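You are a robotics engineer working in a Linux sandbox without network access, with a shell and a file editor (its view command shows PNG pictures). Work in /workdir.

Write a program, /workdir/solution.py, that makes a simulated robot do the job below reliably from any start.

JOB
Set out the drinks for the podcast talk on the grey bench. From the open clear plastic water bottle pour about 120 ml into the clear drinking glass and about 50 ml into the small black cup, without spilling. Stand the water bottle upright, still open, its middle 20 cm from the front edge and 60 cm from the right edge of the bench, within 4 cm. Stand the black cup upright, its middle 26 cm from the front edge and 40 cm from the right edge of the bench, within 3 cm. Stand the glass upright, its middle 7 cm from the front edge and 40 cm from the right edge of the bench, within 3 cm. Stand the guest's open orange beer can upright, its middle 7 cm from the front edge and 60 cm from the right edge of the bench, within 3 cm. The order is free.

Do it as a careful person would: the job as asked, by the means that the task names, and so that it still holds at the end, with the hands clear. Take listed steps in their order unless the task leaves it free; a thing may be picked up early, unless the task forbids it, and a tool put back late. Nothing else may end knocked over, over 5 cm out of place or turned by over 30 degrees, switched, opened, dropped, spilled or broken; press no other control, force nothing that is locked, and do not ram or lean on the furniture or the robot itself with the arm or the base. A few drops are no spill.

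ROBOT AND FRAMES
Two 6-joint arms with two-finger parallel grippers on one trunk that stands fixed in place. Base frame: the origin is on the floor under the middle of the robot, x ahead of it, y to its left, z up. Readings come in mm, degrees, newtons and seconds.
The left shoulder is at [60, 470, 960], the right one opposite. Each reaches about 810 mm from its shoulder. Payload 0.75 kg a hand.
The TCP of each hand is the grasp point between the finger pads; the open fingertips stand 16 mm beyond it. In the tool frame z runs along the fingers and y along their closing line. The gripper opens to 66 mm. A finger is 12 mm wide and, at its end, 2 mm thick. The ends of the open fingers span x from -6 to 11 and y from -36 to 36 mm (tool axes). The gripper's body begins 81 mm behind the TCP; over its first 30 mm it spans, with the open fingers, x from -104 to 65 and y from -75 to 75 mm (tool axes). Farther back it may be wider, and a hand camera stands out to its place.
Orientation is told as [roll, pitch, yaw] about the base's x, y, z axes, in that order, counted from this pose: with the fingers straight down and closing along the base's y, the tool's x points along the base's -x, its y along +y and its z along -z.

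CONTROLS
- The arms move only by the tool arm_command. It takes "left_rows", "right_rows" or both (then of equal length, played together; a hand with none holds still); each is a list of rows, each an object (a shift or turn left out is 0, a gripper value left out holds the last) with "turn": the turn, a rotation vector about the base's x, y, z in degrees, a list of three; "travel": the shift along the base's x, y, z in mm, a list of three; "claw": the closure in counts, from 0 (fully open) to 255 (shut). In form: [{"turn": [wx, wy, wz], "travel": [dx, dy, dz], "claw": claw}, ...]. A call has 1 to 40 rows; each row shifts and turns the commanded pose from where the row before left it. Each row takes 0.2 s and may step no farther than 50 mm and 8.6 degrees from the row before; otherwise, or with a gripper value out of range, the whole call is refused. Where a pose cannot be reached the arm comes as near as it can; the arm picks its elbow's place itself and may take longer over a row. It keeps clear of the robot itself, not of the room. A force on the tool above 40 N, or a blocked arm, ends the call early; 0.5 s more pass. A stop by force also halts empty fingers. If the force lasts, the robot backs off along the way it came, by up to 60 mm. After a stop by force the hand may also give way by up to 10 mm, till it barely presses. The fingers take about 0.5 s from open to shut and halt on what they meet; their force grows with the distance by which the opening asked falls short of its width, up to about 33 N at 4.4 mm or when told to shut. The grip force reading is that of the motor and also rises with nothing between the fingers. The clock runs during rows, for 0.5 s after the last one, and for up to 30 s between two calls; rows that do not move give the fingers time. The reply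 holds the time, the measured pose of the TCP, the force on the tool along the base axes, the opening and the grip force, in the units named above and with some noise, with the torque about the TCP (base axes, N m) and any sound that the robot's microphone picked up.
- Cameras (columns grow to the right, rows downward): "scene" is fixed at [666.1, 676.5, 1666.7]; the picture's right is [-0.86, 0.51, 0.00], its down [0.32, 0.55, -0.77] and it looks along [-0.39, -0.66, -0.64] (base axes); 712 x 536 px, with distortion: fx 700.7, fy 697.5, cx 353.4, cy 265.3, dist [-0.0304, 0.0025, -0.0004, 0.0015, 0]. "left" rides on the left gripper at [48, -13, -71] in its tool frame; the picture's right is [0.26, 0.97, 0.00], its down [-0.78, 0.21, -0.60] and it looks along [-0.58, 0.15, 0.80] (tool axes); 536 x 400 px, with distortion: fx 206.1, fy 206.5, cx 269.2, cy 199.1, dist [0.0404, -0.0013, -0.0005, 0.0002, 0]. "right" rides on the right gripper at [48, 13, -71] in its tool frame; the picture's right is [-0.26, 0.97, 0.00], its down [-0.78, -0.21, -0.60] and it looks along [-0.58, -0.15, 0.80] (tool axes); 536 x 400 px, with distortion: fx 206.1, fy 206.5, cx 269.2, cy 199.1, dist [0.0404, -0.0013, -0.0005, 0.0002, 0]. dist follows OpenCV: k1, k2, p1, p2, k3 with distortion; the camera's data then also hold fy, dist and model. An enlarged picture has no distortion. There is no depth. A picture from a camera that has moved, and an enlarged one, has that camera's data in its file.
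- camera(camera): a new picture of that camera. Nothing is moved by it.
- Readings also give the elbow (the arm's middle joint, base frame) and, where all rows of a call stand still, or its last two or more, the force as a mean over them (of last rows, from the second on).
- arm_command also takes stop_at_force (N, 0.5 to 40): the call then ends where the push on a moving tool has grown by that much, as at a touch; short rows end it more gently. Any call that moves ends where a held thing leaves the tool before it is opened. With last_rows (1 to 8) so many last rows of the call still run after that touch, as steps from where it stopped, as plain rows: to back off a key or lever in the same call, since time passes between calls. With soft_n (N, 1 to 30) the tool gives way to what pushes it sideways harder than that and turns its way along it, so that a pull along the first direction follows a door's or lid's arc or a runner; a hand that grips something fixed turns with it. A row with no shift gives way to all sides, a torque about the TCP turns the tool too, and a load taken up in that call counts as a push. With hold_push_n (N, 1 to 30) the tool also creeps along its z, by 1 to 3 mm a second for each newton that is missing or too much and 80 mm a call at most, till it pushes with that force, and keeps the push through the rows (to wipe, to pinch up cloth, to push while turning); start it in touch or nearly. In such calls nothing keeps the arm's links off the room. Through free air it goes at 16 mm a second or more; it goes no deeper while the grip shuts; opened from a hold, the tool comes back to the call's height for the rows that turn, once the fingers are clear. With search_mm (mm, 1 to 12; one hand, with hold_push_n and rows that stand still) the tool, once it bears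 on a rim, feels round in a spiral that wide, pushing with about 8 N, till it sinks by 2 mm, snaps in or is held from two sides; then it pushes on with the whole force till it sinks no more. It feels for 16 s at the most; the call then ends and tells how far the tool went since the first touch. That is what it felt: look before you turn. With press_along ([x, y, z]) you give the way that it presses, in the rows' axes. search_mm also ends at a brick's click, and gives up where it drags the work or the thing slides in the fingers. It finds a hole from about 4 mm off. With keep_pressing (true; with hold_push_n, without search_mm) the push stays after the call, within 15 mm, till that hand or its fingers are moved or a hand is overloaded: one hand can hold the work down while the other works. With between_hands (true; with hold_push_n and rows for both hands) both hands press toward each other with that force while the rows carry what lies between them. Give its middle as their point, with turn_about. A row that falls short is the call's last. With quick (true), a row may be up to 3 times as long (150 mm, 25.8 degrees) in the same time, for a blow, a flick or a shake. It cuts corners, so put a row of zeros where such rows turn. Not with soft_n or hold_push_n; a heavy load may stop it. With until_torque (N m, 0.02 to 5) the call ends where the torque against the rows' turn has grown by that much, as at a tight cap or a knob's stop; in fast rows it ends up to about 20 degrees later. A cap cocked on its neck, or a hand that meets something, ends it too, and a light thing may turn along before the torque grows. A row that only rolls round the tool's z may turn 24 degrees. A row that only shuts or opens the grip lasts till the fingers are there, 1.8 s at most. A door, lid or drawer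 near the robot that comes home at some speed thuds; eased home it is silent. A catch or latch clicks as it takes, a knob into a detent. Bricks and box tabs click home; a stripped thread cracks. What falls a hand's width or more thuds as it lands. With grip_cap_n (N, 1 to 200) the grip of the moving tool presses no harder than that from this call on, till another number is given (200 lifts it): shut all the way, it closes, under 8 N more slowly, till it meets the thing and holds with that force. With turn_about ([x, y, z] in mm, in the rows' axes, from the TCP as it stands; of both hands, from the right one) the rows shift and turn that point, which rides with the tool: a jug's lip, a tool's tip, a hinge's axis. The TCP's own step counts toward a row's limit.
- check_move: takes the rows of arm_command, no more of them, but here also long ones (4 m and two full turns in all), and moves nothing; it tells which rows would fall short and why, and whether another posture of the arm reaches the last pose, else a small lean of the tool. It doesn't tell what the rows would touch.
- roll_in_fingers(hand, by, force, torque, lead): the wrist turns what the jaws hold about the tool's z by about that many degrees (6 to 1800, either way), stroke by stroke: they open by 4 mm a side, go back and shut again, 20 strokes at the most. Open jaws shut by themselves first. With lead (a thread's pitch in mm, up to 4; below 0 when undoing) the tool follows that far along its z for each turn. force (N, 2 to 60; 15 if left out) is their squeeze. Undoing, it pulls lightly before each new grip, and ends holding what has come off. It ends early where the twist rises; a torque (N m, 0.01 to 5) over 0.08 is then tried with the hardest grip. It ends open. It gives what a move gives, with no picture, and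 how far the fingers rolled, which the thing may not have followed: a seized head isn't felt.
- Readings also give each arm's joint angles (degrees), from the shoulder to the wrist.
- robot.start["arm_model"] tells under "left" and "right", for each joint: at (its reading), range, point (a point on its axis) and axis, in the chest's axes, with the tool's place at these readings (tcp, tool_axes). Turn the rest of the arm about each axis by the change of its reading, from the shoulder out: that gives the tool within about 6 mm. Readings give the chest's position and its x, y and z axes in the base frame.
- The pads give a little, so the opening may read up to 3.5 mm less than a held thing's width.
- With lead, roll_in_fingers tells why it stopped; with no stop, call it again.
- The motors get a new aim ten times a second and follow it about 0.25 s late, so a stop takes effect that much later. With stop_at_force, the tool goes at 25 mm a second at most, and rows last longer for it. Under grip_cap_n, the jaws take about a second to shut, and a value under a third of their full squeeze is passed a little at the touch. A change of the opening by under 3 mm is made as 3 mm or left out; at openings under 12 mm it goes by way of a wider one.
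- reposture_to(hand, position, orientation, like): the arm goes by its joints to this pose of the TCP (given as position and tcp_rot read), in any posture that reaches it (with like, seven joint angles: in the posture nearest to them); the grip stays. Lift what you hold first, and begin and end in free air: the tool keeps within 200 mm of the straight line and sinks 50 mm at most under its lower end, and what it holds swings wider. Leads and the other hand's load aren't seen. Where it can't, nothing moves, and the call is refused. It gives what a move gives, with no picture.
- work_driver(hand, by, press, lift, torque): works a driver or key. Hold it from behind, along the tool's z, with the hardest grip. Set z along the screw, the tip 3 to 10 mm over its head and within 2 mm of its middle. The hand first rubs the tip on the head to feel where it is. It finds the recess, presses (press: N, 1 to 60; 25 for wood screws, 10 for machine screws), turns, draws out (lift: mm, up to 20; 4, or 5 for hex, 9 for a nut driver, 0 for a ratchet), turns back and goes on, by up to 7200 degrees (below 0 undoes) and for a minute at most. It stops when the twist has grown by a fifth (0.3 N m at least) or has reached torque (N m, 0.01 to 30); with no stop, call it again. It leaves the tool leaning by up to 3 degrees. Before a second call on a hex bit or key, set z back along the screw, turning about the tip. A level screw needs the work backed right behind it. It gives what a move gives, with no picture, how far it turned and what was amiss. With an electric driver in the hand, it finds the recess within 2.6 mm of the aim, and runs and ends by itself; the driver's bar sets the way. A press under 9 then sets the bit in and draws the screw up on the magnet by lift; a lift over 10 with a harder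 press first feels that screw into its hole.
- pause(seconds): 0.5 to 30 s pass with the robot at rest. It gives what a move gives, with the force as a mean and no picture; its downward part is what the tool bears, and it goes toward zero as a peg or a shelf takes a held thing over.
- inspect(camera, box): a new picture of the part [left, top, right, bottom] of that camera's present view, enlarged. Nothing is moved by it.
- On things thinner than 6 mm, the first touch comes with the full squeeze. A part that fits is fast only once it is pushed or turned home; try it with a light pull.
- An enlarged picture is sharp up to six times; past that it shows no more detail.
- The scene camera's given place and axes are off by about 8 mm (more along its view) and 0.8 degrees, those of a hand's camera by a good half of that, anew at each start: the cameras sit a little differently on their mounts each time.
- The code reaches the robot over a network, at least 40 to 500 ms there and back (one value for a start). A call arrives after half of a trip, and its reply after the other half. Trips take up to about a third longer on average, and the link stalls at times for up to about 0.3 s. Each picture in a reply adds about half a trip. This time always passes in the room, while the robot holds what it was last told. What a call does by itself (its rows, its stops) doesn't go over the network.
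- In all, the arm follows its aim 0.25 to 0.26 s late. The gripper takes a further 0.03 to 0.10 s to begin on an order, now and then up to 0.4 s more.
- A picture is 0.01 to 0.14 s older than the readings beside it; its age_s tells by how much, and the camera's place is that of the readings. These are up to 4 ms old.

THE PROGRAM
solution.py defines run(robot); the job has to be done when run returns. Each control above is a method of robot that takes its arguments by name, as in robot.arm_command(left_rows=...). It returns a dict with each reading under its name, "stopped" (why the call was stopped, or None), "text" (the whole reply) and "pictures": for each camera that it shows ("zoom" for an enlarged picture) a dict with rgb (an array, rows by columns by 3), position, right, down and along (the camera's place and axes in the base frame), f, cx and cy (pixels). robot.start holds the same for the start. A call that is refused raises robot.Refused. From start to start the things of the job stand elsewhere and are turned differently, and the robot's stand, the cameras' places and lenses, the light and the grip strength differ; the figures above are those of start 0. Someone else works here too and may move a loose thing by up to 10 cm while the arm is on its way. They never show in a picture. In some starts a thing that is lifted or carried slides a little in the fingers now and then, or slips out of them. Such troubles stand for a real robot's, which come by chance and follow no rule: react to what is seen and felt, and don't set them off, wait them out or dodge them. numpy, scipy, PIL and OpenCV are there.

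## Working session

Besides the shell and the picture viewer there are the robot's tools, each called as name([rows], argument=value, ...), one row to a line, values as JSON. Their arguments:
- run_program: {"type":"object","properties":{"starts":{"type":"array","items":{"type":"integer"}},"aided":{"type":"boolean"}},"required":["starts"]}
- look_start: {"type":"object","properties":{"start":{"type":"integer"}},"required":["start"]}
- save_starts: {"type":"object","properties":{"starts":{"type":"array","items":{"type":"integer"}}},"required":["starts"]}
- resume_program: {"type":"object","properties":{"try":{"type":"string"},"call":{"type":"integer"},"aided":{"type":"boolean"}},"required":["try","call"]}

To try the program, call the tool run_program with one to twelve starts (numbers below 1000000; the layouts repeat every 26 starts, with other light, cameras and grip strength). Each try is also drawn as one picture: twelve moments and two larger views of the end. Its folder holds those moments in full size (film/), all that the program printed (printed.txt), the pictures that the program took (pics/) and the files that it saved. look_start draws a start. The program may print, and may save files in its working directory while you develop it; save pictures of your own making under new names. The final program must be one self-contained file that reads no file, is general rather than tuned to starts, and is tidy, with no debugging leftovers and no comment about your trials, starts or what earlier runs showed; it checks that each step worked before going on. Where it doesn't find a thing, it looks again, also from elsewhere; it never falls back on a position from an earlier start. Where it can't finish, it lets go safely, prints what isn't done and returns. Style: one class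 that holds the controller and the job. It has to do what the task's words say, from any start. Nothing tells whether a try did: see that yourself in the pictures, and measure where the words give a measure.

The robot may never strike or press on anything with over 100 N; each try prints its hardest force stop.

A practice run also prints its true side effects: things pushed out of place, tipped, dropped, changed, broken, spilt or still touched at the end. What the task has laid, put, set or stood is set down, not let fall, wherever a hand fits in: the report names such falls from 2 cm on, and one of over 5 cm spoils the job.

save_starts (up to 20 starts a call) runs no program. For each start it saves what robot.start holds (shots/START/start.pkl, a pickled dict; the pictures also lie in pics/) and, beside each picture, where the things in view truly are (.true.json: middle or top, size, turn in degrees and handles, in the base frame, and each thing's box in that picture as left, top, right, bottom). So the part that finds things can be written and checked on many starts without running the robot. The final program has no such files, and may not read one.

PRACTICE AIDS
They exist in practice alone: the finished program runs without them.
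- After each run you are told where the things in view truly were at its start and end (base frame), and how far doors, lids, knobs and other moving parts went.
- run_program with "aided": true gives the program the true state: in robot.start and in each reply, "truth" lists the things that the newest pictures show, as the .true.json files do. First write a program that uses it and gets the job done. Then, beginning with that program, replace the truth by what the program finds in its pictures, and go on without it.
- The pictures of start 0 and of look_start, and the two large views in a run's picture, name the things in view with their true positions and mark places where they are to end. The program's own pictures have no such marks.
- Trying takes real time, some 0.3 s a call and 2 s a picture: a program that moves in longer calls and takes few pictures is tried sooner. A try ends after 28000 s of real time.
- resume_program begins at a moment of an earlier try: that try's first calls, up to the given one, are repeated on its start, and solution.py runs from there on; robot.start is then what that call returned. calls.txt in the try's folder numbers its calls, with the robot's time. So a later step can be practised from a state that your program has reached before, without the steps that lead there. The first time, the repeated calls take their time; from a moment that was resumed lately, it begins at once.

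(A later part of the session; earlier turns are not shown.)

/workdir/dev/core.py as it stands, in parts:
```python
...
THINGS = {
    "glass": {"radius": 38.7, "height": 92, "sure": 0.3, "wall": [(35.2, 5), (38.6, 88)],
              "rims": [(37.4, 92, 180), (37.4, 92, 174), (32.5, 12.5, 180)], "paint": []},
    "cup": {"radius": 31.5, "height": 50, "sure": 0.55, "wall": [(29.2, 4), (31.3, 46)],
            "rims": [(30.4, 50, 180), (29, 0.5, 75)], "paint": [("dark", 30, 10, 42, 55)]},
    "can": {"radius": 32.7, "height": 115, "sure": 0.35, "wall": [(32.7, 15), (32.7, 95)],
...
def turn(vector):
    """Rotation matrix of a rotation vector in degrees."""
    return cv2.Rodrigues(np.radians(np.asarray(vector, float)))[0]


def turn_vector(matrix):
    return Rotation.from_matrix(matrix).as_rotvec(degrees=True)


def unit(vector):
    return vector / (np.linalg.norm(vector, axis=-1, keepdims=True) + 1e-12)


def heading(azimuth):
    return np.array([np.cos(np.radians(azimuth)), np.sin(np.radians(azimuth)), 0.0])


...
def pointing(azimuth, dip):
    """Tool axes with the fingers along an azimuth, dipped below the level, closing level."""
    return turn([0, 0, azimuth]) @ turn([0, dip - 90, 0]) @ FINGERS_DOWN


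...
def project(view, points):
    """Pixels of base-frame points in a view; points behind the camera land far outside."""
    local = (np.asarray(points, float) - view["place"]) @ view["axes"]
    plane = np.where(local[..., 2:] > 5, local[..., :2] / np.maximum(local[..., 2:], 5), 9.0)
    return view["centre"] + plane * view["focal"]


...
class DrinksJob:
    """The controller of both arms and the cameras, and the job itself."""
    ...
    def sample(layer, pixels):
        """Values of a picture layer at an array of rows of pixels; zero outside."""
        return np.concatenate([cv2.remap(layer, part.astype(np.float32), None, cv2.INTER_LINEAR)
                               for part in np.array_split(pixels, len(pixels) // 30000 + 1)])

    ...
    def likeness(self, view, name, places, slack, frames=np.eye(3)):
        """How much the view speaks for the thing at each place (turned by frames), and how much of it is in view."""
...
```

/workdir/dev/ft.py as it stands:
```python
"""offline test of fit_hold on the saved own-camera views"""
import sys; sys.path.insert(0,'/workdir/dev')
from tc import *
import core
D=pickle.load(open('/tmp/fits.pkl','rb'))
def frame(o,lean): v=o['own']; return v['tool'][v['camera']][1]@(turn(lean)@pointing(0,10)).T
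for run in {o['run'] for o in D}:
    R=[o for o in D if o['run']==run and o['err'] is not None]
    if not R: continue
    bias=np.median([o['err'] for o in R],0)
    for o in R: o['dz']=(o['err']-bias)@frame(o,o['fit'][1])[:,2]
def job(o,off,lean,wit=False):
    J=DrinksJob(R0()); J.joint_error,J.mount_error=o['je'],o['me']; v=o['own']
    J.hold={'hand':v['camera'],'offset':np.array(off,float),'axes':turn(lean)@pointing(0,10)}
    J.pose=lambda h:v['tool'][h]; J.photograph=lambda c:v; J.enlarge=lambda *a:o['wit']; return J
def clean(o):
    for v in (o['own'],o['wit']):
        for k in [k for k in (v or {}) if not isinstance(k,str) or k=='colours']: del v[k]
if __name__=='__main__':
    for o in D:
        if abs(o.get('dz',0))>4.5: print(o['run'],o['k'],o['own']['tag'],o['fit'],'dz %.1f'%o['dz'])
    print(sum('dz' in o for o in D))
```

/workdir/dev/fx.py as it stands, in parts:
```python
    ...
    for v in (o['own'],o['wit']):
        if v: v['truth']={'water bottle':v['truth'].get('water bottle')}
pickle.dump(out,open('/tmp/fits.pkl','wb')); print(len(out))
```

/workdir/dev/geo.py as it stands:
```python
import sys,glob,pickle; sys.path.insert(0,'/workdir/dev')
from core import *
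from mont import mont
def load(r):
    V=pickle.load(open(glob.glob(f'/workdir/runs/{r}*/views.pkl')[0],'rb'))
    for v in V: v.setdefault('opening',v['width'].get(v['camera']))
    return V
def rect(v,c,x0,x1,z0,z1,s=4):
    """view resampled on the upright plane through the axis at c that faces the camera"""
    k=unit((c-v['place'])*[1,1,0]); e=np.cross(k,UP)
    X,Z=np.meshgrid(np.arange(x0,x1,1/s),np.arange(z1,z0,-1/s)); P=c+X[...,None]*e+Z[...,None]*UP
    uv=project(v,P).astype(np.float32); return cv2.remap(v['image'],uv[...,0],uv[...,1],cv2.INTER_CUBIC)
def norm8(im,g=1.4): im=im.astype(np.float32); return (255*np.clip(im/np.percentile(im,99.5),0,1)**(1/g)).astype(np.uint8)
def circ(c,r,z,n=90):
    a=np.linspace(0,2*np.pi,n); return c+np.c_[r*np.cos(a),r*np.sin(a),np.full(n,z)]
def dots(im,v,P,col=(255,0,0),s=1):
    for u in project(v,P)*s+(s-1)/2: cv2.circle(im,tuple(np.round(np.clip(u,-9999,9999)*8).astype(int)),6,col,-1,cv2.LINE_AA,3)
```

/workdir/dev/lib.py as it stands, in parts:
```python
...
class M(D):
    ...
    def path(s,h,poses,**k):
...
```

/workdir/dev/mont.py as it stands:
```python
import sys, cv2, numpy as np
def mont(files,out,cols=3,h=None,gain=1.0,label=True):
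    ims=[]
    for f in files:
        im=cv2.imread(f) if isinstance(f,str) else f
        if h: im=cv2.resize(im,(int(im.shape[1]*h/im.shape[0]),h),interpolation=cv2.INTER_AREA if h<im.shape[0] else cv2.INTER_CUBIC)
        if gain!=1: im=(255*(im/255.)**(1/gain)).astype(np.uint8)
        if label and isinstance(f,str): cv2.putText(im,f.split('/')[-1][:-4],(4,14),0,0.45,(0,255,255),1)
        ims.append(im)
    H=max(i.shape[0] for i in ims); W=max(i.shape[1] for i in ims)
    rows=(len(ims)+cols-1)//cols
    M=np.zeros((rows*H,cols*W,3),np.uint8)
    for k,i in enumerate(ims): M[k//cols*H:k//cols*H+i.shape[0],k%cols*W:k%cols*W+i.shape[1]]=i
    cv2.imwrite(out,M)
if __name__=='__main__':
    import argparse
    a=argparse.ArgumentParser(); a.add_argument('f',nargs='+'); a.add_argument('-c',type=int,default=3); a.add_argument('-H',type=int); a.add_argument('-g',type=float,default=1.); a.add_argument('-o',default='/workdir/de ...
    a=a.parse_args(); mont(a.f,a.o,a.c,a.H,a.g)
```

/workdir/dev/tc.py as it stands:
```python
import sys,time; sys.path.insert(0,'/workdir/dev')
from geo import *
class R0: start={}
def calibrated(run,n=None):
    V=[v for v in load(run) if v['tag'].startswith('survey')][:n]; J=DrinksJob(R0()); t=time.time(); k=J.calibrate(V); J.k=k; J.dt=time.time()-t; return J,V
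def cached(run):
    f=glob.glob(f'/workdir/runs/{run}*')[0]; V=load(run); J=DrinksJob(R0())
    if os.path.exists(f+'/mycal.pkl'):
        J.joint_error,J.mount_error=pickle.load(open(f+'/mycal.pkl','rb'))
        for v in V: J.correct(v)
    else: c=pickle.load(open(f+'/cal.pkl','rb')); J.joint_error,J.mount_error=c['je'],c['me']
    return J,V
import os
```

```bash
cd /workdir; cat > dev/ft2.py <<'E'
import sys; sys.path.insert(0,'/workdir/dev')
from ft import *
A,Z=np.meshgrid(np.radians(np.linspace(128,232,14)),np.linspace(60,112,27))
Z=Z+np.linspace(-1,1,14)
LABEL=np.c_[32.2*np.cos(A.ravel()),32.2*np.sin(A.ravel()),Z.ravel()]
def layer(view,slack):
    if ('print',slack) not in view:
        red=np.log(view['image'][...,0].astype(np.float32)+8); s=slack*2.5
        view['print',slack]=np.tanh(6*(cv2.GaussianBlur(red,(0,0),s)-cv2.GaussianBlur(red,(0,0),3*s+4)))
    return view['print',slack]
def pattern(view,places,frames,slack):
    x=DrinksJob.sample(layer(view,slack),project(view,places[:,None]+LABEL@np.swapaxes(frames,1,2)))
    return unit(x-x.mean(1,keepdims=True))
def poser(v,off,lean):
    tcp,tool=v['tool'][v['camera']]; frame=tool@(turn(lean)@pointing(0,10)).T
    def poses(c):
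        fr=frame@Rotation.from_rotvec(c[:,3:]*[1,1,0],degrees=True).as_matrix()
        return tcp-(fr@(off+c[:,:3])[...,None])[...,0], fr@Rotation.from_rotvec(c[:,3:]*[0,0,1],degrees=True).as_matrix()
    return poses,tool,tcp
def fit(judge,spread,n=4000):
    chance=np.random.default_rng(0); ch=chance.normal(size=(n,len(spread))); ch[0]=0
    for slack in (2.0,1.2,0.8,0.5,0.4,0.4):
        score=judge(ch*spread,slack); r=np.argsort(0.01*(ch**2).sum(1)-score)[:100]; L=ch[r]
        a,b,c=L[chance.integers(100,size=(3,2000))]; ch=np.vstack([L,a+(b-c)*chance.uniform(0,.7,(2000,1))])
    return L[0]*spread,score[r[0]]
if __name__=='__main__':
  for run in sys.argv[1:]:
    print(run)
    for o in [o for o in D if o['run'].endswith(run)]:
        v=o['own']
        if o['first']:
            ref=v; off,lean=o['fit']; off=off+[0,0,o['dz']*(abs(o['dz'])>4)]; P0=poser(v,off,lean)[0](np.zeros((1,6)))
        poses,tool,tcp=poser(v,off,lean); t=time.time()
        c,s=fit(lambda c,sl:pattern(v,*poses(c),sl)@pattern(ref,*P0,sl)[0],np.array([6,.8,15,0,4,6]))
        (foot,),(fr,)=poses(c[None]*[1,1,1,1,1,0]); off=(tcp-foot)@fr; lean=turn_vector(fr.T@tool@pointing(0,10).T)
        T=v['truth']['water bottle']
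        print(o['k'],v['tag'],'new',off,'%.1f yaw %.1f s %.2f'%(lean[1],c[5],s),'err',foot+fr[:,2]*106.5-T['centre'],'tilt %.1f %d'%(np.degrees(np.arccos(fr[2,2])),T['tilt']),'| old',o['fit'][0],o['fit'][1][1],o['err'],'%.1fs'%(time.time()-t))
        if v is not ref: clean(o)
E
python3 dev/ft2.py start1022 start151
```

```text
start1022
58 fit0 new [ -1.1   0.4 124.6] -9.1 yaw 0.0 s 1.00 err [ 0.9 -4.4 -1.3] tilt 1.3 0 | old [ -1.1   0.4 119.4] -9.1 [ 1.1 -4.4  3.9] 0.7s
67 fit0 new [ 1.8  0.7 84.3] 1.3 yaw 0.0 s 1.00 err [-0.6 -4.7  0.8] tilt 1.6 1 | old [ 1.8  0.7 84.3] 1.3 [-0.6 -4.7  0.8] 0.6s
71 fit new [ 2.3  0.6 84.6] 1.1 yaw 0.2 s 0.71 err [-3.6 -1.8 -0.8] tilt 54.4 54 | old [ 2.9  1.4 76.1] -2.4 [-8.4  3.2  4.4] 0.6s
74 fit new [ 2.2  1.8 84.1] 1.8 yaw -0.5 s 0.71 err [-4.2 -2.  -0.9] tilt 62.4 63 | old [ 2.9  2.2 86.4] 1.3 [-2.3 -3.4 -1.5] 0.6s
77 fit new [ 2.2  1.7 84.3] 2.2 yaw -1.0 s 0.71 err [-4.4 -1.9 -1.6] tilt 71.3 72 | old [ 3.2  2.1 74.7] -2.0 [-11.5   4.2   1.4] 0.6s
80 fit new [ 2.1  1.4 84.6] 1.7 yaw -1.2 s 0.70 err [-4.8 -2.  -2.1] tilt 74.8 75 | old [ 3.7  1.7 83.9] -0.1 [-5.7 -2.3 -1.3] 0.6s
84 fit new [ 2.4  1.5 84.7] 2.0 yaw -1.0 s 0.72 err [-4.1 -2.3 -1.5] tilt 77.5 78 | old [ 2.9  1.4 87.7] 0.5 [-1.6 -3.8 -2.3] 0.6s
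88 fit new [ 2.1  1.6 84.2] 2.3 yaw -1.0 s 0.73 err [-4.7 -1.2 -1.5] tilt 79.8 80 | old [ 3.   1.5 87. ] 0.2 [-2.5 -2.8 -2. ] 0.6s
92 fit new [ 2.1  1.9 84.8] 1.9 yaw -0.7 s 0.71 err [-4.4 -1.5 -1.9] tilt 81.0 81 | old [ 3.7  2.3 83.5] -1.1 [-5.6 -1.  -1.2] 0.6s
96 fit new [ 2.3  1.4 84.8] 1.8 yaw -1.1 s 0.72 err [-4.  -1.7 -2.1] tilt 82.0 82 | old [ 3.   1.4 87.3] 1.3 [-2.2 -3.4 -2.2] 0.6s
99 fit0 new [ 8.9  0.5 84.8] 3.1 yaw -3.8 s 0.79 err [-0.8 -5.1  0.8] tilt 2.0 1 | old [ 8.3  1.3 85.8] 6.7 [-1.1 -6.  -0.8] 0.7s
103 fit new [ 9.8  0.9 85. ] 3.3 yaw -3.8 s 0.78 err [-0.5 -0.5 -3.6] tilt 83.8 84 | old [ 7.6  1.8 72.5] 9.2 [-0.5 10.8 -1.1] 0.6s
108 fit new [ 9.5  1.1 85.3] 3.0 yaw -3.7 s 0.77 err [-1.  -0.4 -4.2] tilt 85.4 85 | old [ 9.6  2.  86.6] 4.3 [-1.4 -2.  -3.2] 0.6s
112 fit new [ 9.4  1.2 85.3] 3.3 yaw -3.6 s 0.77 err [-0.5 -0.3 -3.2] tilt 83.7 83 | old [10.1  1.9 62.1] 0.5 [ 2.1 23.  -0.5] 0.6s
115 fit0 new [ 9.1  0.7 84.5] 3.3 yaw -4.0 s 0.78 err [ 0.9 -4.4  1.6] tilt 2.4 2 | old [11.9  1.4 40.1] -3.6 [ 4.1 -3.3 47.3] 0.7s
124 fit0 new [-1.1  0.9 83.6] -0.9 yaw 0.0 s 1.00 err [ 0.4 -5.3 -1.2] tilt 0.7 2 | old [-1.1  0.9 72.9] -0.9 [ 0.2 -5.4  9.5] 0.6s
128 fit new [-1.6  1.2 83.8] -0.5 yaw 0.0 s 0.77 err [-0.  -1.3 -4. ] tilt 83.3 83 | old [-1.5  1.2 83.8] 2.8 [-1.3 -1.3 -3.5] 0.6s
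132 fit new [-1.7  1.2 84.1] -0.3 yaw -0.6 s 0.77 err [ 0.2 -2.  -4. ] tilt 84.7 84 | old [-1.5  0.8 84.6] 1.5 [-0.8 -2.3 -4.1] 0.7s
136 fit new [-1.6  1.3 84.1] -0.4 yaw -0.3 s 0.76 err [ 0.7 -2.  -3.5] tilt 85.5 85 | old [-1.5  1.2 84.4] 1.9 [-0.3 -2.2 -3.2] 0.6s
140 fit new [-1.7  1.4 83.9] -0.2 yaw -0.8 s 0.76 err [ 0.3 -2.  -4. ] tilt 85.9 85 | old [-1.4  1.  84.1] 1.6 [-0.9 -2.1 -3.1] 0.7s
144 fit new [-1.9  1.6 83.7] -0.2 yaw -0.5 s 0.76 err [ 0.3 -1.5 -3.4] tilt 85.7 85 | old [-1.5  1.2 84.2] 2.8 [-1.4 -1.9 -3.3] 0.7s
147 fit0 new [ 1.   1.4 82.2] 2.0 yaw -2.3 s 0.79 err [ 2.8 -4.3  1.1] tilt 1.0 1 | old [ 1.5  0.8 71.9] 1.6 [ 2.5 -3.9 11.4] 0.6s
start151
42 fit0 new [  0.4  -0.2 104.2] 0.7 yaw 0.0 s 1.00 err [-4.3 -1.4  3.7] tilt 0.6 1 | old [  0.4  -0.2 104.2] 0.7 [-4.3 -1.4  3.7] 0.6s
46 fit new [  0.4   0.5 104.2] 0.5 yaw 0.5 s 0.79 err [-3.7 -0.2  3.2] tilt 54.6 55 | old [-6.9 -0.3 96.7] -3.0 [-5.  10.3  4.5] 0.6s
49 fit new [  0.9   1.  104.7] -0.2 yaw 0.1 s 0.80 err [-3.7 -1.3  3.7] tilt 62.6 62 | old [-6.2  0.3 98.1] -2.7 [-5.2  8.5  4. ] 0.7s
52 fit new [  0.5   1.3 104.5] 0.5 yaw -0.2 s 0.84 err [-4.5 -0.9  3.4] tilt 70.1 70 | old [-2.6  1.2 91.7] -5.3 [-11.8   9.8   6.3] 0.7s
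55 fit new [  1.1   1.1 104.3] 0.7 yaw -0.3 s 0.86 err [-4.1 -1.6  3.6] tilt 73.1 73 | old [ -1.6   1.8 100. ] -4.8 [-5.6  3.4  4.3] 0.7s
58 fit new [  0.7   1.4 104.6] 0.6 yaw -0.2 s 0.84 err [-4.6 -1.4  3.6] tilt 75.9 76 | old [-0.8  1.8 92.7] -7.0 [-12.2   7.8   5.9] 0.8s
61 fit new [  0.8   1.1 104.1] 0.8 yaw -0.4 s 0.83 err [-4.9 -1.2  3.3] tilt 78.0 78 | old [  1.    1.3 104.1] -5.1 [-4.9 -1.1  3.5] 0.6s
65 fit new [  0.6   1.2 104.8] 0.7 yaw 0.0 s 0.82 err [-3.9 -0.6  3.7] tilt 81.1 81 | old [  0.7   1.4 104.8] -4.6 [-3.9 -0.5  3.9] 0.7s
69 fit new [  1.    1.3 104.8] 0.7 yaw 0.2 s 0.80 err [-3.9 -0.8  3.1] tilt 82.9 83 | old [  0.9   1.5 104.4] -4.8 [-4.  -0.2  3.3] 0.7s
73 fit new [  0.7   1.  104.6] 0.5 yaw 0.1 s 0.80 err [-4.1 -0.6  3.1] tilt 85.1 85 | old [  0.9   1.3 104.1] -4.8 [-4.5 -0.2  3.5] 0.6s
77 fit new [  0.7   1.1 104.6] 0.5 yaw 0.0 s 0.80 err [-4.6 -0.8  3.6] tilt 85.4 85 | old [  0.7   1.5 104.1] -4.9 [-4.8 -0.1  3.9] 0.7s
81 fit new [  0.8   1.3 104.9] 0.3 yaw 0.2 s 0.79 err [-4.1 -0.5  3.3] tilt 85.8 86 | old [  0.7   1.8 104.2] -4.6 [-4.4  0.4  3.7] 0.7s
84 fit0 new [  2.9   0.4 104.6] 2.1 yaw -3.4 s 0.81 err [-4.4 -3.9  4.2] tilt 6.1 5 | old [-3.5  2.2 90.1] 2.8 [ 0.3 -2.6 19.3] 0.6s
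88 fit new [  3.5   1.4 105.3] 1.3 yaw -2.3 s 0.76 err [-4.  -1.6  3.5] tilt 87.3 87 | old [  2.6   2.1 103.6] -1.4 [-3.6  0.5  4. ] 0.7s
92 fit new [  3.7   1.2 104.7] 2.4 yaw -3.7 s 0.78 err [-3.8 -1.9  3. ] tilt 86.4 86 | old [  2.3   2.1 103.2] -0.0 [-2.9  0.2  4.6] 0.7s
96 fit new [  3.1   1.3 104.9] 1.9 yaw -3.4 s 0.78 err [-3.8 -1.6  3.4] tilt 89.0 88 | old [  2.2   1.9 103.2] -0.2 [-3.4  0.5  3.8] 0.6s
100 fit new [  3.3   1.5 104.8] 2.1 yaw -3.7 s 0.78 err [-4.1 -1.5  3.6] tilt 88.3 88 | old [  2.2   2.1 103.2] -0.2 [-3.5  0.5  3.9] 0.6s
105 fit new [  3.3   1.2 104.4] 2.5 yaw -4.0 s 0.78 err [-4.1 -1.3  3.8] tilt 88.8 88 | old [  2.4   1.5 103.1] -0.4 [-3.7  0.4  3.8] 0.7s
108 fit0 new [  5.1   0.4 104.3] 3.1 yaw -5.0 s 0.74 err [-2.1 -1.4  3.7] tilt 3.9 2 | old [  4.7   0.6 104. ] 2.5 [-1.7 -1.4  4. ] 0.5s
```

```bash
cd /workdir && cat > dev/ft3.py <<'E'
import sys; sys.path.insert(0,'/workdir/dev')
from ft2 import *
res=[]
for run in sorted({o['run'] for o in D}):
    rows=[]
    for o in [o for o in D if o['run']==run]:
        v=o['own']
        if o['first']:
            ref=v; off,lean=o['fit']; off=off+[0,0,o['dz']*(abs(o['dz'])>4)]; P0=poser(v,off,lean)[0](np.zeros((1,6)))
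        poses,tool,tcp=poser(v,off,lean)
        c,s=fit(lambda c,sl:pattern(v,*poses(c),sl)@pattern(ref,*P0,sl)[0],np.array([6,.8,15,0,4,6]))
        (foot,),(fr,)=poses(c[None]*[1,1,1,1,1,0]); off=(tcp-foot)@fr; lean=turn_vector(fr.T@tool@pointing(0,10).T)
        T=v['truth']['water bottle']; o['new']=(foot,fr)
        rows.append([*off,lean[1],c[5],s,*(foot+fr[:,2]*106.5-T['centre']),np.degrees(np.arccos(fr[2,2]))-T['tilt'],o['wit'] is not None,o['first'],o['fit'][1][1]])
        res.append((run,o['k'],foot,fr,rows[-1]))
        if v is not ref: clean(o)
    r=np.array(rows); w=r[r[:,10]>0]; d=np.abs(np.diff(w[:,:4],axis=0))
    print(run[4:],'minscore %.2f'%r[:,5].min(),'z %.0f..%.0f x %.0f..%.0f lean %.1f..%.1f yaw %.0f'%(r[:,2].min(),r[:,2].max(),r[:,0].min(),r[:,0].max(),r[:,3].min(),r[:,3].max(),np.abs(r[:,4]).max()),'| med step',np.median(d,0).round(2).tolist(),'old lean step %.2f'%np.median(np.abs(np.diff(w[:,12]))),'| err sd',r[:,6:9].std(0),'tilt err %.1f sd %.1f'%(w[:,9].mean(),w[:,9].std()),'wit-new %.1f'%np.median(w[:,12]-w[:,3]))
pickle.dump(res,open('/tmp/fits_new.pkl','wb'))
E
python3 dev/ft3.py
```

```text
start58 minscore 0.61 z 82..83 x -3..-2 lean 1.3..3.8 yaw 3 | med step [0.34, 0.22, 0.24, 0.2] old lean step 0.20 | err sd [1.3 0.6 0.6] tilt err -0.3 sd 0.3 wit-new 0.4
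start59 minscore 0.77 z 83..84 x 1..2 lean -0.4..0.1 yaw 1 | med step [0.1, 0.11, 0.18, 0.1] old lean step 0.30 | err sd [0.6 0.8 0.5] tilt err 0.3 sd 0.4 wit-new 0.7
start61 minscore 0.79 z 80..82 x -2..-0 lean 2.4..6.5 yaw 3 | med step [0.17, 0.12, 0.35, 0.26] old lean step 0.10 | err sd [0.3 0.5 0.6] tilt err -0.7 sd 0.3 wit-new -1.0
start71 minscore 0.77 z 83..83 x -1..0 lean 2.0..3.4 yaw 1 | med step [0.16, 0.18, 0.25, 0.2] old lean step 0.20 | err sd [0.3 0.4 0.5] tilt err -0.3 sd 0.2 wit-new -0.5
start143 minscore 0.66 z 84..86 x -1..-1 lean -0.4..1.5 yaw 1 | med step [0.23, 0.24, 0.15, 0.35] old lean step 0.20 | err sd [1.2 0.8 1. ] tilt err -0.4 sd 0.2 wit-new 0.3
start144 minscore 0.65 z 82..83 x -3..-3 lean 0.7..2.4 yaw 1 | med step [0.23, 0.3, 0.17, 0.16] old lean step 0.45 | err sd [0.6 0.9 0.7] tilt err -0.1 sd 0.3 wit-new 1.1
start146 minscore 0.58 z 80..86 x -0..3 lean -0.5..4.6 yaw 7 | med step [0.3, 0.14, 0.51, 0.38] old lean step 0.20 | err sd [1.2 0.9 0.7] tilt err 0.3 sd 0.4 wit-new -0.3
start29 minscore 0.72 z 89..91 x 5..7 lean 4.1..10.5 yaw 4 | med step [0.12, 0.19, 0.15, 0.16] old lean step 0.40 | err sd [0.7 1.  0.9] tilt err -0.4 sd 0.3 wit-new -1.6
start144 minscore 0.64 z 82..89 x -4..-3 lean 1.7..9.5 yaw 2 | med step [0.19, 0.14, 0.13, 0.23] old lean step 0.25 | err sd [0.8 0.9 1.1] tilt err -0.1 sd 0.3 wit-new 2.5
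start147 minscore 0.60 z 81..83 x -1..0 lean 1.0..2.5 yaw 3 | med step [0.24, 0.21, 0.28, 0.23] old lean step 0.20 | err sd [1.5 1.6 0.9] tilt err -0.5 sd 0.5 wit-new 1.5
start148 minscore 0.44 z 78..87 x -5..4 lean 0.1..3.1 yaw 10 | med step [0.49, 0.18, 0.66, 0.8] old lean step 0.30 | err sd [1.5 2.  1.8] tilt err 0.4 sd 0.6 wit-new 0.2
start150 minscore 0.68 z 84..86 x -3..-0 lean -0.5..2.5 yaw 2 | med step [0.39, 0.12, 0.34, 0.4] old lean step 0.40 | err sd [1.8 0.9 1.6] tilt err 0.1 sd 0.5 wit-new -3.0
start151 minscore 0.74 z 104..105 x 0..5 lean -0.2..3.1 yaw 5 | med step [0.28, 0.2, 0.26, 0.22] old lean step 0.30 | err sd [0.6 0.8 0.3] tilt err 0.2 sd 0.3 wit-new -5.1
start152 minscore 0.67 z 84..86 x -3..-2 lean 0.7..1.8 yaw 1 | med step [0.18, 0.12, 0.26, 0.19] old lean step 0.30 | err sd [0.8 0.9 1.1] tilt err 0.0 sd 0.3 wit-new 0.9
start153 minscore 0.80 z 83..114 x -1..-0 lean -0.1..2.5 yaw 1 | med step [0.13, 0.16, 0.25, 0.25] old lean step 0.30 | err sd [1.2 1.  1.1] tilt err -0.8 sd 0.3 wit-new -1.8
start155 minscore 0.61 z 84..90 x -5..2 lean -6.5..2.7 yaw 1 | med step [0.33, 0.15, 0.35, 0.62] old lean step 0.70 | err sd [2.1 2.  1.8] tilt err 0.1 sd 1.3 wit-new -0.3
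start1001 minscore 0.64 z 84..87 x -3..-0 lean -1.2..1.8 yaw 2 | med step [0.13, 0.08, 0.16, 0.29] old lean step 0.20 | err sd [0.8 0.6 0.8] tilt err 0.1 sd 0.3 wit-new 0.6
start1008 minscore 0.68 z 82..83 x -1..0 lean 1.3..3.6 yaw 1 | med step [0.16, 0.17, 0.3, 0.42] old lean step 0.45 | err sd [1.4 1.3 1.3] tilt err 0.1 sd 0.5 wit-new -2.7
start1015 minscore 0.54 z 82..87 x -4..-1 lean -5.3..2.4 yaw 2 | med step [0.18, 0.19, 0.24, 0.15] old lean step 0.35 | err sd [2.8 1.  1.3] tilt err -0.2 sd 0.9 wit-new -0.4
start1022 minscore 0.70 z 82..125 x -2..10 lean -9.1..3.3 yaw 4 | med step [0.1, 0.15, 0.23, 0.33] old lean step 1.90 | err sd [2.3 1.5 1.8] tilt err 0.1 sd 0.5 wit-new -0.5
```

```bash
cd /workdir && python3 dev/ft2.py start148 start155 start1015 | cut -c1-150
```

```text
start148
50 fit0 new [-2.9 -0.2 78.1] 1.9 yaw 0.0 s 1.00 err [ 2.6 -1.3  5. ] tilt 2.3 1 | old [-2.9 -0.2 78.1] 1.9 [ 2.6 -1.3  5. ] 0.6s
54 fit new [-0.6  0.1 79.5] 2.5 yaw 0.5 s 0.58 err [-0.2  0.5  1.9] tilt 54.2 53 | old [-0.1  0.7 79.6] 0.8 [0.4 0.7 2.2] 0.6s
57 fit new [ 1.   0.6 81.7] 0.1 yaw 3.9 s 0.59 err [ 1.1 -1.1  0.5] tilt 63.7 62 | old [-0.4  2.  79.4] 1.0 [0.7 1.  2.4] 0.7s
60 fit new [ 0.7  0.7 81.2] 1.0 yaw 2.2 s 0.56 err [ 0.6 -0.   1.2] tilt 72.1 71 | old [-0.7  2.  79.4] 1.2 [0.4 2.2 2.5] 0.7s
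63 fit new [ 1.1  0.7 80.9] 1.7 yaw 3.5 s 0.55 err [-0.4 -0.2  0.9] tilt 75.4 75 | old [-0.3  2.1 79.4] 0.5 [0.  2.4 1.9] 0.7s
66 fit new [-4.9  0.2 85.3] 0.4 yaw -9.8 s 0.45 err [ 2.7  6.4 -1.6] tilt 77.8 77 | old [ 1.2  1.7 86.1] 1.0 [0.5 1.2 1.8] 0.7s
70 fit new [-0.5  0.7 85.4] 1.4 yaw 0.6 s 0.44 err [0.3 2.4 0.1] tilt 80.4 80 | old [ 2.   1.3 86.6] 0.6 [0.2 0.1 1.2] 0.7s
74 fit new [ 1.5  0.9 86.3] 1.1 yaw -0.7 s 0.49 err [ 0.5 -0.1  0.5] tilt 81.2 81 | old [ 2.3  1.1 86.5] 0.6 [ 0.4 -0.8  0.9] 0.7s
78 fit new [ 1.4  1.4 85.4] 3.1 yaw -1.3 s 0.49 err [-0.8  0.4  1.2] tilt 82.9 83 | old [ 1.   1.3 85.9] 0.3 [0.3 1.2 0.6] 0.7s
82 fit new [ 0.9  1.8 85.7] 2.8 yaw -1.9 s 0.50 err [0.4 0.1 1.1] tilt 83.2 83 | old [ 1.   1.3 86.3] -0.0 [0.2 1.4 0.3] 0.7s
86 fit new [ 2.7  1.8 84.9] 2.3 yaw -5.1 s 0.54 err [-0.2  1.4  1.7] tilt 83.6 84 | old [ 2.5  0.6 85.7] 0.5 [0.6 1.4 0.2] 0.7s
89 fit0 new [ 2.6  0.9 85.4] 1.8 yaw -3.9 s 0.68 err [ 2.8 -3.6  4.3] tilt 1.7 1 | old [ 3.1  0.5 85.8] 2.0 [ 2.2 -3.4  3.8] 0.6s
93 fit new [ 3.6  1.  86.7] 0.5 yaw -4.0 s 0.62 err [ 3.7 -0.   1. ] tilt 83.5 83 | old [ 2.8  0.8 85.9] 2.3 [3.9 0.8 0.8] 0.5s
97 fit new [ 3.8  1.2 86.3] 1.2 yaw -4.3 s 0.64 err [2.3 0.1 0.8] tilt 84.2 84 | old [ 3.4  0.9 86.2] 1.8 [2.5 0.1 0.6] 0.5s
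101 fit new [ 4.1  1.2 86. ] 1.4 yaw -4.8 s 0.62 err [ 2.6 -0.3  1.4] tilt 85.5 86 | old [ 3.7  0.6 86. ] 1.8 [ 2.6 -0.3  0.8] 0.6s
105 fit new [ 3.7  1.3 85.8] 1.6 yaw -4.3 s 0.62 err [3.4 0.4 0.7] tilt 85.5 86 | old [ 3.4  0.6 86. ] 1.9 [3.4 0.2 1.1] 0.7s
109 fit new [ 3.8  1.3 86.7] 0.6 yaw -4.2 s 0.60 err [ 3.4 -1.   1. ] tilt 86.1 86 | old [ 3.1  0.9 85.8] 2.1 [ 3.5 -0.2  0.6] 0.6s
112 fit0 new [ 3.   0.6 85.1] 1.8 yaw -3.0 s 0.69 err [ 3.3 -1.8  6. ] tilt 0.3 1 | old [ 3.6  0.  86.1] 1.7 [ 2.5 -1.7  5.1] 0.7s
start155
50 fit0 new [ 1.1  0.6 83.9] -0.9 yaw 0.0 s 1.00 err [-0.3 -0.7  3. ] tilt 0.6 1 | old [ 1.1  0.6 83.9] -0.9 [-0.3 -0.7  2.9] 0.6s
59 fit0 new [ 1.9 -1.3 86.5] 0.4 yaw 0.0 s 1.00 err [-3.4 -0.3  2.6] tilt 0.8 0 | old [ 1.9 -1.3 86.5] 0.4 [-3.4 -0.4  2.6] 0.7s
63 fit new [-0.8 -0.3 89.6] -5.2 yaw -1.0 s 0.64 err [-0.4  2.9 -1.8] tilt 57.3 55 | old [ 0.6  0.6 85.7] -0.7 [-3.6  2.4  1.9] 0.7s
66 fit new [-1.  -0.2 89.2] -6.5 yaw 0.4 s 0.61 err [-0.2  4.4 -2.6] tilt 65.7 63 | old [ 0.5  1.1 85.7] -1.6 [-3.4  3.7  1. ] 0.7s
69 fit new [-1.9 -0.5 88.6] -5.7 yaw -1.2 s 0.63 err [-0.2  4.2 -2.6] tilt 73.5 72 | old [ 0.8  1.1 86.2] -1.8 [-3.2  2.5  0.8] 0.7s
72 fit new [-4.9 -0.7 85.1] -3.0 yaw -0.7 s 0.62 err [-2.2  8.5 -1.9] tilt 75.6 75 | old [ 0.5  0.7 86.7] -1.1 [-3.2  2.8  1. ] 0.7s
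75 fit new [ 1.2 -0.2 85.5] 2.0 yaw -1.2 s 0.66 err [-5.3  1.7  0.6] tilt 76.7 77 | old [ 0.8  1.1 86.6] -1.1 [-3.3  2.7  1.1] 0.7s
82 fit new [ 1.2 -0.3 85.4] 2.1 yaw -0.8 s 0.66 err [-5.6  1.5  0.7] tilt 79.4 80 | old [ 1.   0.9 87.2] -1.2 [-3.3  2.   1. ] 0.7s
86 fit new [ 0.9 -0.2 84.9] 2.7 yaw -0.9 s 0.67 err [-5.4  2.1  0.1] tilt 81.2 82 | old [ 0.4  0.9 85.8] -0.9 [-3.5  3.4  0.3] 0.6s
90 fit new [ 0.7 -0.  84.9] 2.7 yaw -1.2 s 0.68 err [-6.2  2.2 -0. ] tilt 82.6 84 | old [ 0.1  0.9 86.2] -0.8 [-4.1  3.4  0.1] 0.5s
94 fit new [ 0.7 -0.2 84.9] 2.7 yaw -0.9 s 0.65 err [-5.9  1.8  0.1] tilt 83.6 85 | old [-0.1  0.7 85.5] -0.0 [-4.4  3.2  0.2] 0.5s
97 fit0 new [ 1.2 -0.7 85.9] 1.1 yaw 0.1 s 0.85 err [-2.8  1.   2.7] tilt 1.5 1 | old [-0.3  0.5 85.7] 0.5 [-0.7  0.4  2.9] 0.6s
101 fit new [ 1.7 -0.3 85.9] 1.3 yaw -0.1 s 0.69 err [-2.8  2.7 -0.2] tilt 83.9 84 | old [ 0.6  0.5 85.9] 1.9 [-1.7  2.7  0.3] 0.7s
105 fit new [ 1.2 -0.5 85.7] 1.7 yaw -0.3 s 0.69 err [-2.5  2.3  0.1] tilt 84.9 86 | old [-0.4  0.3 85.2] 0.5 [-0.3  2.7  0.1] 0.6s
109 fit new [ 1.5 -0.5 86. ] 1.5 yaw -0.6 s 0.69 err [-2.9  2.6 -0.4] tilt 85.7 86 | old [ 0.1  0.6 85.9] 2.0 [-1.4  2.7  0.2] 0.7s
112 fit0 new [ 1.2 -0.9 85.6] 0.8 yaw -0.4 s 0.79 err [-1.4  1.3  3.3] tilt 1.3 2 | old [ 0.7 -0.2 86.7] -1.4 [0.  1.4 2.1] 0.7s
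start1015
42 fit0 new [-1.  -0.6 83. ] 1.4 yaw 0.0 s 1.00 err [1.5 0.3 3.9] tilt 1.6 1 | old [-1.  -0.6 83. ] 1.4 [1.6 0.3 3.9] 0.7s
46 fit new [-1.   0.  83.3] 1.7 yaw 0.2 s 0.66 err [0.4 2.  1.5] tilt 54.9 56 | old [ 0.2 -0.1 84.2] 1.7 [0.1 0.6 1.1] 0.7s
49 fit new [-1.   0.6 83.6] 1.3 yaw 0.7 s 0.63 err [0.1 2.5 0.8] tilt 63.8 64 | old [ 0.1  0.7 80.9] 0.8 [-2.   3.7  2.4] 0.8s
52 fit new [-1.2  0.9 83.5] 1.9 yaw 0.5 s 0.63 err [0.  2.4 1.6] tilt 71.3 72 | old [-0.1  0.9 78.2] 0.4 [-3.5  6.   3.4] 0.7s
55 fit new [-1.7  0.7 83.6] 2.0 yaw 0.0 s 0.62 err [-0.   2.4  0.6] tilt 75.0 76 | old [-0.7  0.6 77.9] 0.6 [-2.9  6.4  2.1] 0.6s
58 fit new [-1.3  1.  83.2] 2.1 yaw -0.8 s 0.63 err [0.4 3.  1.1] tilt 78.1 79 | old [-1.4  1.1 83.3] 1.7 [0.7 3.1 1.1] 0.6s
62 fit new [-1.5  0.9 83.7] 2.0 yaw -0.7 s 0.64 err [0.3 3.  0.9] tilt 80.6 81 | old [-2.5  1.  74.2] 1.1 [-4.5 11.2  2.1] 0.6s
66 fit new [-1.5  1.1 83.5] 2.0 yaw -0.6 s 0.66 err [0.6 2.4 0.8] tilt 82.2 83 | old [-1.5  0.7 83.4] 1.7 [0.5 2.5 0.4] 0.5s
70 fit new [-1.3  0.9 83.6] 2.0 yaw -0.7 s 0.64 err [0.2 2.8 0.5] tilt 83.6 84 | old [-1.1  0.1 83.7] 1.6 [-0.   2.6 -0.3] 0.5s
74 fit new [-1.2  1.  83.4] 2.1 yaw -1.0 s 0.64 err [0.3 2.9 0.7] tilt 84.7 86 | old [-0.5  0.1 83.9] 1.1 [ 0.   2.1 -0.1] 0.7s
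78 fit new [-1.4  1.2 83.8] 1.9 yaw -0.8 s 0.64 err [0.7 2.8 1.3] tilt 84.3 85 | old [-1.2  0.8 83.7] 1.4 [ 0.5  2.8 -0.1] 0.6s
82 fit new [-1.   1.3 83.4] 1.8 yaw -0.6 s 0.64 err [0.5 2.4 0.7] tilt 84.2 85 | old [-4.8  0.7 82.2] 3.1 [ 1.8  5.4 -0.8] 0.6s
85 fit0 new [-2.7  0.8 82.4] 2.2 yaw 0.1 s 0.88 err [2.9 0.  4.4] tilt 1.1 3 | old [-1.6  0.2 83.3] 1.0 [1.9 0.1 3.4] 0.6s
89 fit new [-1.6  0.8 83.1] 2.4 yaw -0.4 s 0.60 err [0.3 3.1 1. ] tilt 83.4 84 | old [ 0.2  0.4 84.5] 1.2 [-0.2  1.2  0.8] 0.6s
93 fit new [-1.5  0.8 83.2] 2.1 yaw -1.7 s 0.61 err [0.5 3.1 0.4] tilt 84.5 85 | old [ 0.2  0.3 84.4] 1.1 [-0.1  1.3  0.1] 0.6s
97 fit new [-2.6  1.2 85.8] -3.8 yaw -1.7 s 0.54 err [4.8 2.1 0.1] tilt 87.3 86 | old [ 0.4  0.5 84.4] 1.1 [-0.2  1.3  0.8] 0.6s
101 fit new [-4.4  1.9 87.2] -5.3 yaw -1.8 s 0.54 err [ 8.4  1.6 -0.3] tilt 89.5 88 | old [ 0.2 -0.2 84.9] 1.0 [ 0.8  0.8 -0.5] 0.6s
105 fit new [-4.3  2.4 87.1] -5.2 yaw -0.9 s 0.55 err [7.8 2.1 0.6] tilt 88.9 88 | old [ 0.6  0.3 84.9] 1.0 [0.  1.1 0.5] 0.6s
109 fit new [-4.3  2.5 87.3] -5.2 yaw -1.3 s 0.55 err [8.  2.  0.2] tilt 89.4 88 | old [ 0.7  0.1 85.2] 0.9 [ 0.2  0.8 -0.1] 0.6s
112 fit0 new [-0.7  0.5 82.8] 1.9 yaw -1.5 s 0.84 err [ 3.1 -0.4  4. ] tilt 1.6 0 | old [ 0.7 -0.4 84.5] -0.4 [2.2 0.2 2.3] 0.6s
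```

```bash
cd /workdir && cat > dev/ft4.py <<'E'
import sys; sys.path.insert(0,'/workdir/dev')
from ft2 import *
import ft2
LAM=float(sys.argv[1]); VERB=len(sys.argv)>3 and sys.argv[3]=='v'
if os.environ.get('NORING'): THINGS['bottle']=dict(THINGS['bottle'],rims=THINGS['bottle']['rims'][1:],paint=[])
tot=[]
for run in sorted({o['run'] for o in D}):
    if sys.argv[2]!='all' and run.split('start')[1] not in sys.argv[2].split(','): continue
    rows=[]
    for o in [o for o in D if o['run']==run]:
        v=o['own']; J=job(o,[0,0,0],[0,0,0])
        if o['first']:
            ref=v; off,lean=o['fit']; off=off+[0,0,o['dz']*(abs(o['dz'])>4)]; P0=poser(v,off,lean)[0](np.zeros((1,6)))
        poses,tool,tcp=poser(v,off,lean)
        def judge(c,sl):
            p,f=poses(c); s,sh=J.likeness(v,'bottle',p,sl,f)
            return s-0.125*sh+LAM*(pattern(v,p,f,sl)@pattern(ref,*P0,sl)[0])
        c,s=fit(judge,np.array([6,.8,15,0,4,6]))
        (foot,),(fr,)=poses(c[None]*[1,1,1,1,1,0]); off=(tcp-foot)@fr; lean=turn_vector(fr.T@tool@pointing(0,10).T)
        T=v['truth']['water bottle']
        rows.append([*off,lean[1],c[5],s,*(foot+fr[:,2]*106.5-T['centre']),np.degrees(np.arccos(fr[2,2]))-T['tilt'],o['wit'] is not None,o['first'],o['fit'][1][1]])
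        if VERB: print(o['k'],np.array(rows[-1]))
        if v is not ref: clean(o)
    r=np.array(rows); w=r[r[:,10]>0]; d=np.abs(np.diff(w[:,:4],axis=0)); tot.append(d)
    print(run[4:],'min %.2f'%r[:,5].min(),'z %.0f..%.0f lean %.1f..%.1f'%(r[:,2].min(),r[:,2].max(),r[:,3].min(),r[:,3].max()),'| step med',np.median(d,0).round(2).tolist(),'max',d.max(0),'| err sd',r[:,6:9].std(0),'tilt err %.1f sd %.1f'%(w[:,9].mean(),w[:,9].std()))
print(np.percentile(np.vstack(tot),[50,90],axis=0).round(2).tolist())
E
(python3 dev/ft4.py 1 148,155,1015,146,150,1022,151,147 > /tmp/a.txt &  NORING=1 python3 dev/ft4.py 1 148,155,1015,146,150,1022,151,147 > /tmp/b.txt; wait); cat /tmp/a.txt /tmp/b.txt
```

```text
start146 min 0.96 z 80..85 lean 0.9..3.1 | step med [0.22, 0.14, 0.49, 0.33] max [1.6 0.7 4.1 0.9] | err sd [1.3 0.9 0.6] tilt err 0.1 sd 0.3
start147 min 0.96 z 81..83 lean 0.8..2.1 | step med [0.16, 0.22, 0.22, 0.15] max [0.5 1.  0.6 1. ] | err sd [1.6 1.4 1. ] tilt err -0.5 sd 0.3
start148 min 0.94 z 78..86 lean 1.3..3.0 | step med [0.15, 0.23, 0.22, 0.2] max [2.1 1.3 6.7 0.8] | err sd [1.5 1.2 1.5] tilt err 0.1 sd 0.4
start150 min 1.05 z 84..86 lean 0.7..1.6 | step med [0.17, 0.15, 0.3, 0.13] max [0.7 1.3 1.1 0.8] | err sd [1.6 1.  1.5] tilt err 0.2 sd 0.3
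start151 min 1.02 z 104..105 lean -0.1..2.8 | step med [0.22, 0.25, 0.17, 0.09] max [2.8 0.5 0.6 1.3] | err sd [0.6 0.8 0.3] tilt err 0.2 sd 0.4
start155 min 0.85 z 84..87 lean -1.0..2.3 | step med [0.46, 0.19, 0.34, 0.36] max [1.9 0.6 1.3 2.8] | err sd [1.6 1.2 1.1] tilt err -0.3 sd 0.5
start1015 min 0.90 z 83..85 lean 0.8..1.8 | step med [0.36, 0.36, 0.25, 0.17] max [0.7 0.8 0.9 0.7] | err sd [0.6 0.9 1.1] tilt err -0.5 sd 0.3
start1022 min 0.78 z 83..124 lean -8.3..2.8 | step med [0.18, 0.23, 0.17, 0.1] max [10.9  1.   2.3  2.2] | err sd [1.9 1.5 1.6] tilt err 0.2 sd 0.3
[[0.22, 0.22, 0.25, 0.17], [0.73, 0.56, 0.85, 0.77]]
start146 min 0.97 z 80..85 lean -0.2..4.3 | step med [0.13, 0.12, 0.14, 0.19] max [0.9 0.4 3.  3.1] | err sd [1.  1.1 0.6] tilt err 0.3 sd 0.4
start147 min 0.88 z 81..83 lean 0.4..2.0 | step med [0.21, 0.2, 0.35, 0.33] max [1.  0.8 1.  0.9] | err sd [1.4 1.4 0.8] tilt err -0.3 sd 0.4
start148 min 0.82 z 78..87 lean 1.0..4.2 | step med [0.33, 0.17, 0.27, 0.34] max [1.5 1.5 6.6 1.8] | err sd [1.8 1.2 1.5] tilt err 0.0 sd 0.4
start150 min 0.99 z 82..86 lean 0.2..5.8 | step med [0.4, 0.26, 0.32, 0.43] max [2.8 1.3 3.4 4.3] | err sd [2.2 1.9 1.5] tilt err -0.2 sd 0.7
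start151 min 0.92 z 104..105 lean 0.5..3.4 | step med [0.29, 0.25, 0.28, 0.14] max [3.1 0.4 0.7 0.9] | err sd [0.7 0.8 0.3] tilt err 0.1 sd 0.4
start155 min 0.76 z 84..87 lean -1.1..3.1 | step med [0.22, 0.18, 0.28, 0.45] max [0.6 0.4 1.3 2.1] | err sd [1.9 1.2 1.1] tilt err -0.5 sd 0.5
start1015 min 0.82 z 81..84 lean 0.1..5.2 | step med [0.3, 0.19, 0.53, 0.89] max [1.2 0.5 1.7 2.7] | err sd [0.9 1.5 0.9] tilt err -1.2 sd 0.4
start1022 min 0.80 z 83..125 lean -9.1..3.4 | step med [0.19, 0.26, 0.18, 0.33] max [10.8  0.9  1.4  3.7] | err sd [2.  1.4 1.7] tilt err 0.3 sd 0.4
[[0.25, 0.19, 0.28, 0.32], [0.88, 0.45, 1.11, 1.75]]
```

```bash
cd /workdir && cat > dev/lip.py <<'E'
"""true lip offset from the vessel's middle that the aim would have without a witness"""
import re,glob,pickle,sys; sys.path.insert(0,'/workdir/dev')
from geo import *
res={(r,k):row for r,k,f,fr,row in pickle.load(open('/tmp/fits_new.pkl','rb'))}
nums=lambda s:np.array([float(x) for x in re.findall(r'-?\d+\.?\d*',s)])
for run in sorted({r for r,k in res}):
    out=run[4:]+' '; cur=None; P=[]
    for l in open(f'/workdir/runs/{run}/log.txt'):
        if l.startswith('POUR'): cur=dict(n=l.split()[1],st=nums(l.split('stance')[1].split(']')[0]),W=[],M=[],lean=[]); P.append(cur)
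        elif cur and l.startswith('   watch 25') and 'None' not in l: cur['W'].append((nums(l.split('[')[1].split(']')[0]),nums(l.split('err')[1])))
        elif cur and l.startswith('   fit') and res.get((run,int(l.split()[2])),[0]*11)[10]: r=res[run,int(l.split()[2])]; cur['M'].append(r[6:9]); cur['lean'].append(r[12]-r[3])
    for p in P:
        if not p['M']: continue
        m=np.median(p['M'],0); d,e=np.median([w[0] for w in p['W'][2:]],0),np.median([w[1] for w in p['W'][2:]],0); aim=e-d
        t,a=heading(p['st'].sum()),heading(p['st'].sum()-90)
        out+=' | %s along %.1f across %.1f (wit %.1f)'%(p['n'],(aim-m)@t,(aim-m)@a,(aim-m)@a+np.radians(np.median(p['lean']))*125)
    print(out)
E
python3 dev/lip.py
```

```text
start58  | glass along 0.3 across -0.2 (wit 0.4) | cup along -2.9 across -3.5 (wit 0.2)
start59  | glass along -7.9 across -0.7 (wit 0.6) | cup along -7.6 across 5.2 (wit 11.8)
start61  | glass along -12.7 across -2.7 (wit -4.2) | cup along -10.7 across -0.0 (wit -4.8)
start71  | glass along -3.3 across -0.9 (wit -1.5) | cup along -12.6 across 0.5 (wit -2.4)
start143  | glass along -0.0 across 1.9 (wit 1.1) | cup along -0.4 across -2.7 (wit -1.2)
start144  | glass along -12.5 across -10.8 (wit -8.9) | cup along -17.2 across -3.4 (wit -1.0)
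start146  | glass along -2.4 across 1.7 (wit -0.2) | cup along -1.1 across 1.3 (wit 3.1)
start29  | glass along -4.4 across 0.1 (wit -4.0) | cup along -3.8 across -1.2 (wit -3.6)
start144  | glass along -2.0 across -7.3 (wit -3.9) | cup along -3.9 across -9.4 (wit -1.3)
start147  | glass along -3.9 across -6.0 (wit -3.1) | cup along -8.8 across -2.9 (wit 2.4)
start148  | glass along -1.7 across 1.9 (wit -0.3) | cup along -2.2 across -0.3 (wit 1.0)
start150  | glass along -7.9 across 2.1 (wit -6.0) | cup along -4.2 across 3.7 (wit -0.7)
start151  | glass along -2.7 across 5.8 (wit -6.1) | cup along -1.3 across 5.3 (wit -0.0)
start152  | glass along -3.0 across -2.6 (wit -1.2) | cup along -3.3 across -3.4 (wit 0.9)
start153  | glass along -0.7 across 0.9 (wit -3.7) | cup along -1.0 across -0.9 (wit -0.5)
start155  | glass along -4.6 across 0.8 (wit -5.1) | cup along -1.7 across 1.2 (wit 2.4)
start1001  | glass along -2.1 across -0.7 (wit -0.2) | cup along -4.4 across -0.1 (wit 4.7)
start1008  | glass along -2.3 across 3.3 (wit -3.0) | cup along -3.6 across 1.6 (wit -3.5)
start1015  | glass along -2.9 across -1.8 (wit -3.0) | cup along -1.0 across -6.8 (wit 5.1)
start1022  | glass along -4.7 across 0.1 (wit -4.1) | cup along -5.8 across -0.7 (wit 2.2) | cup along -4.2 across -1.7 (wit 3.3)
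```

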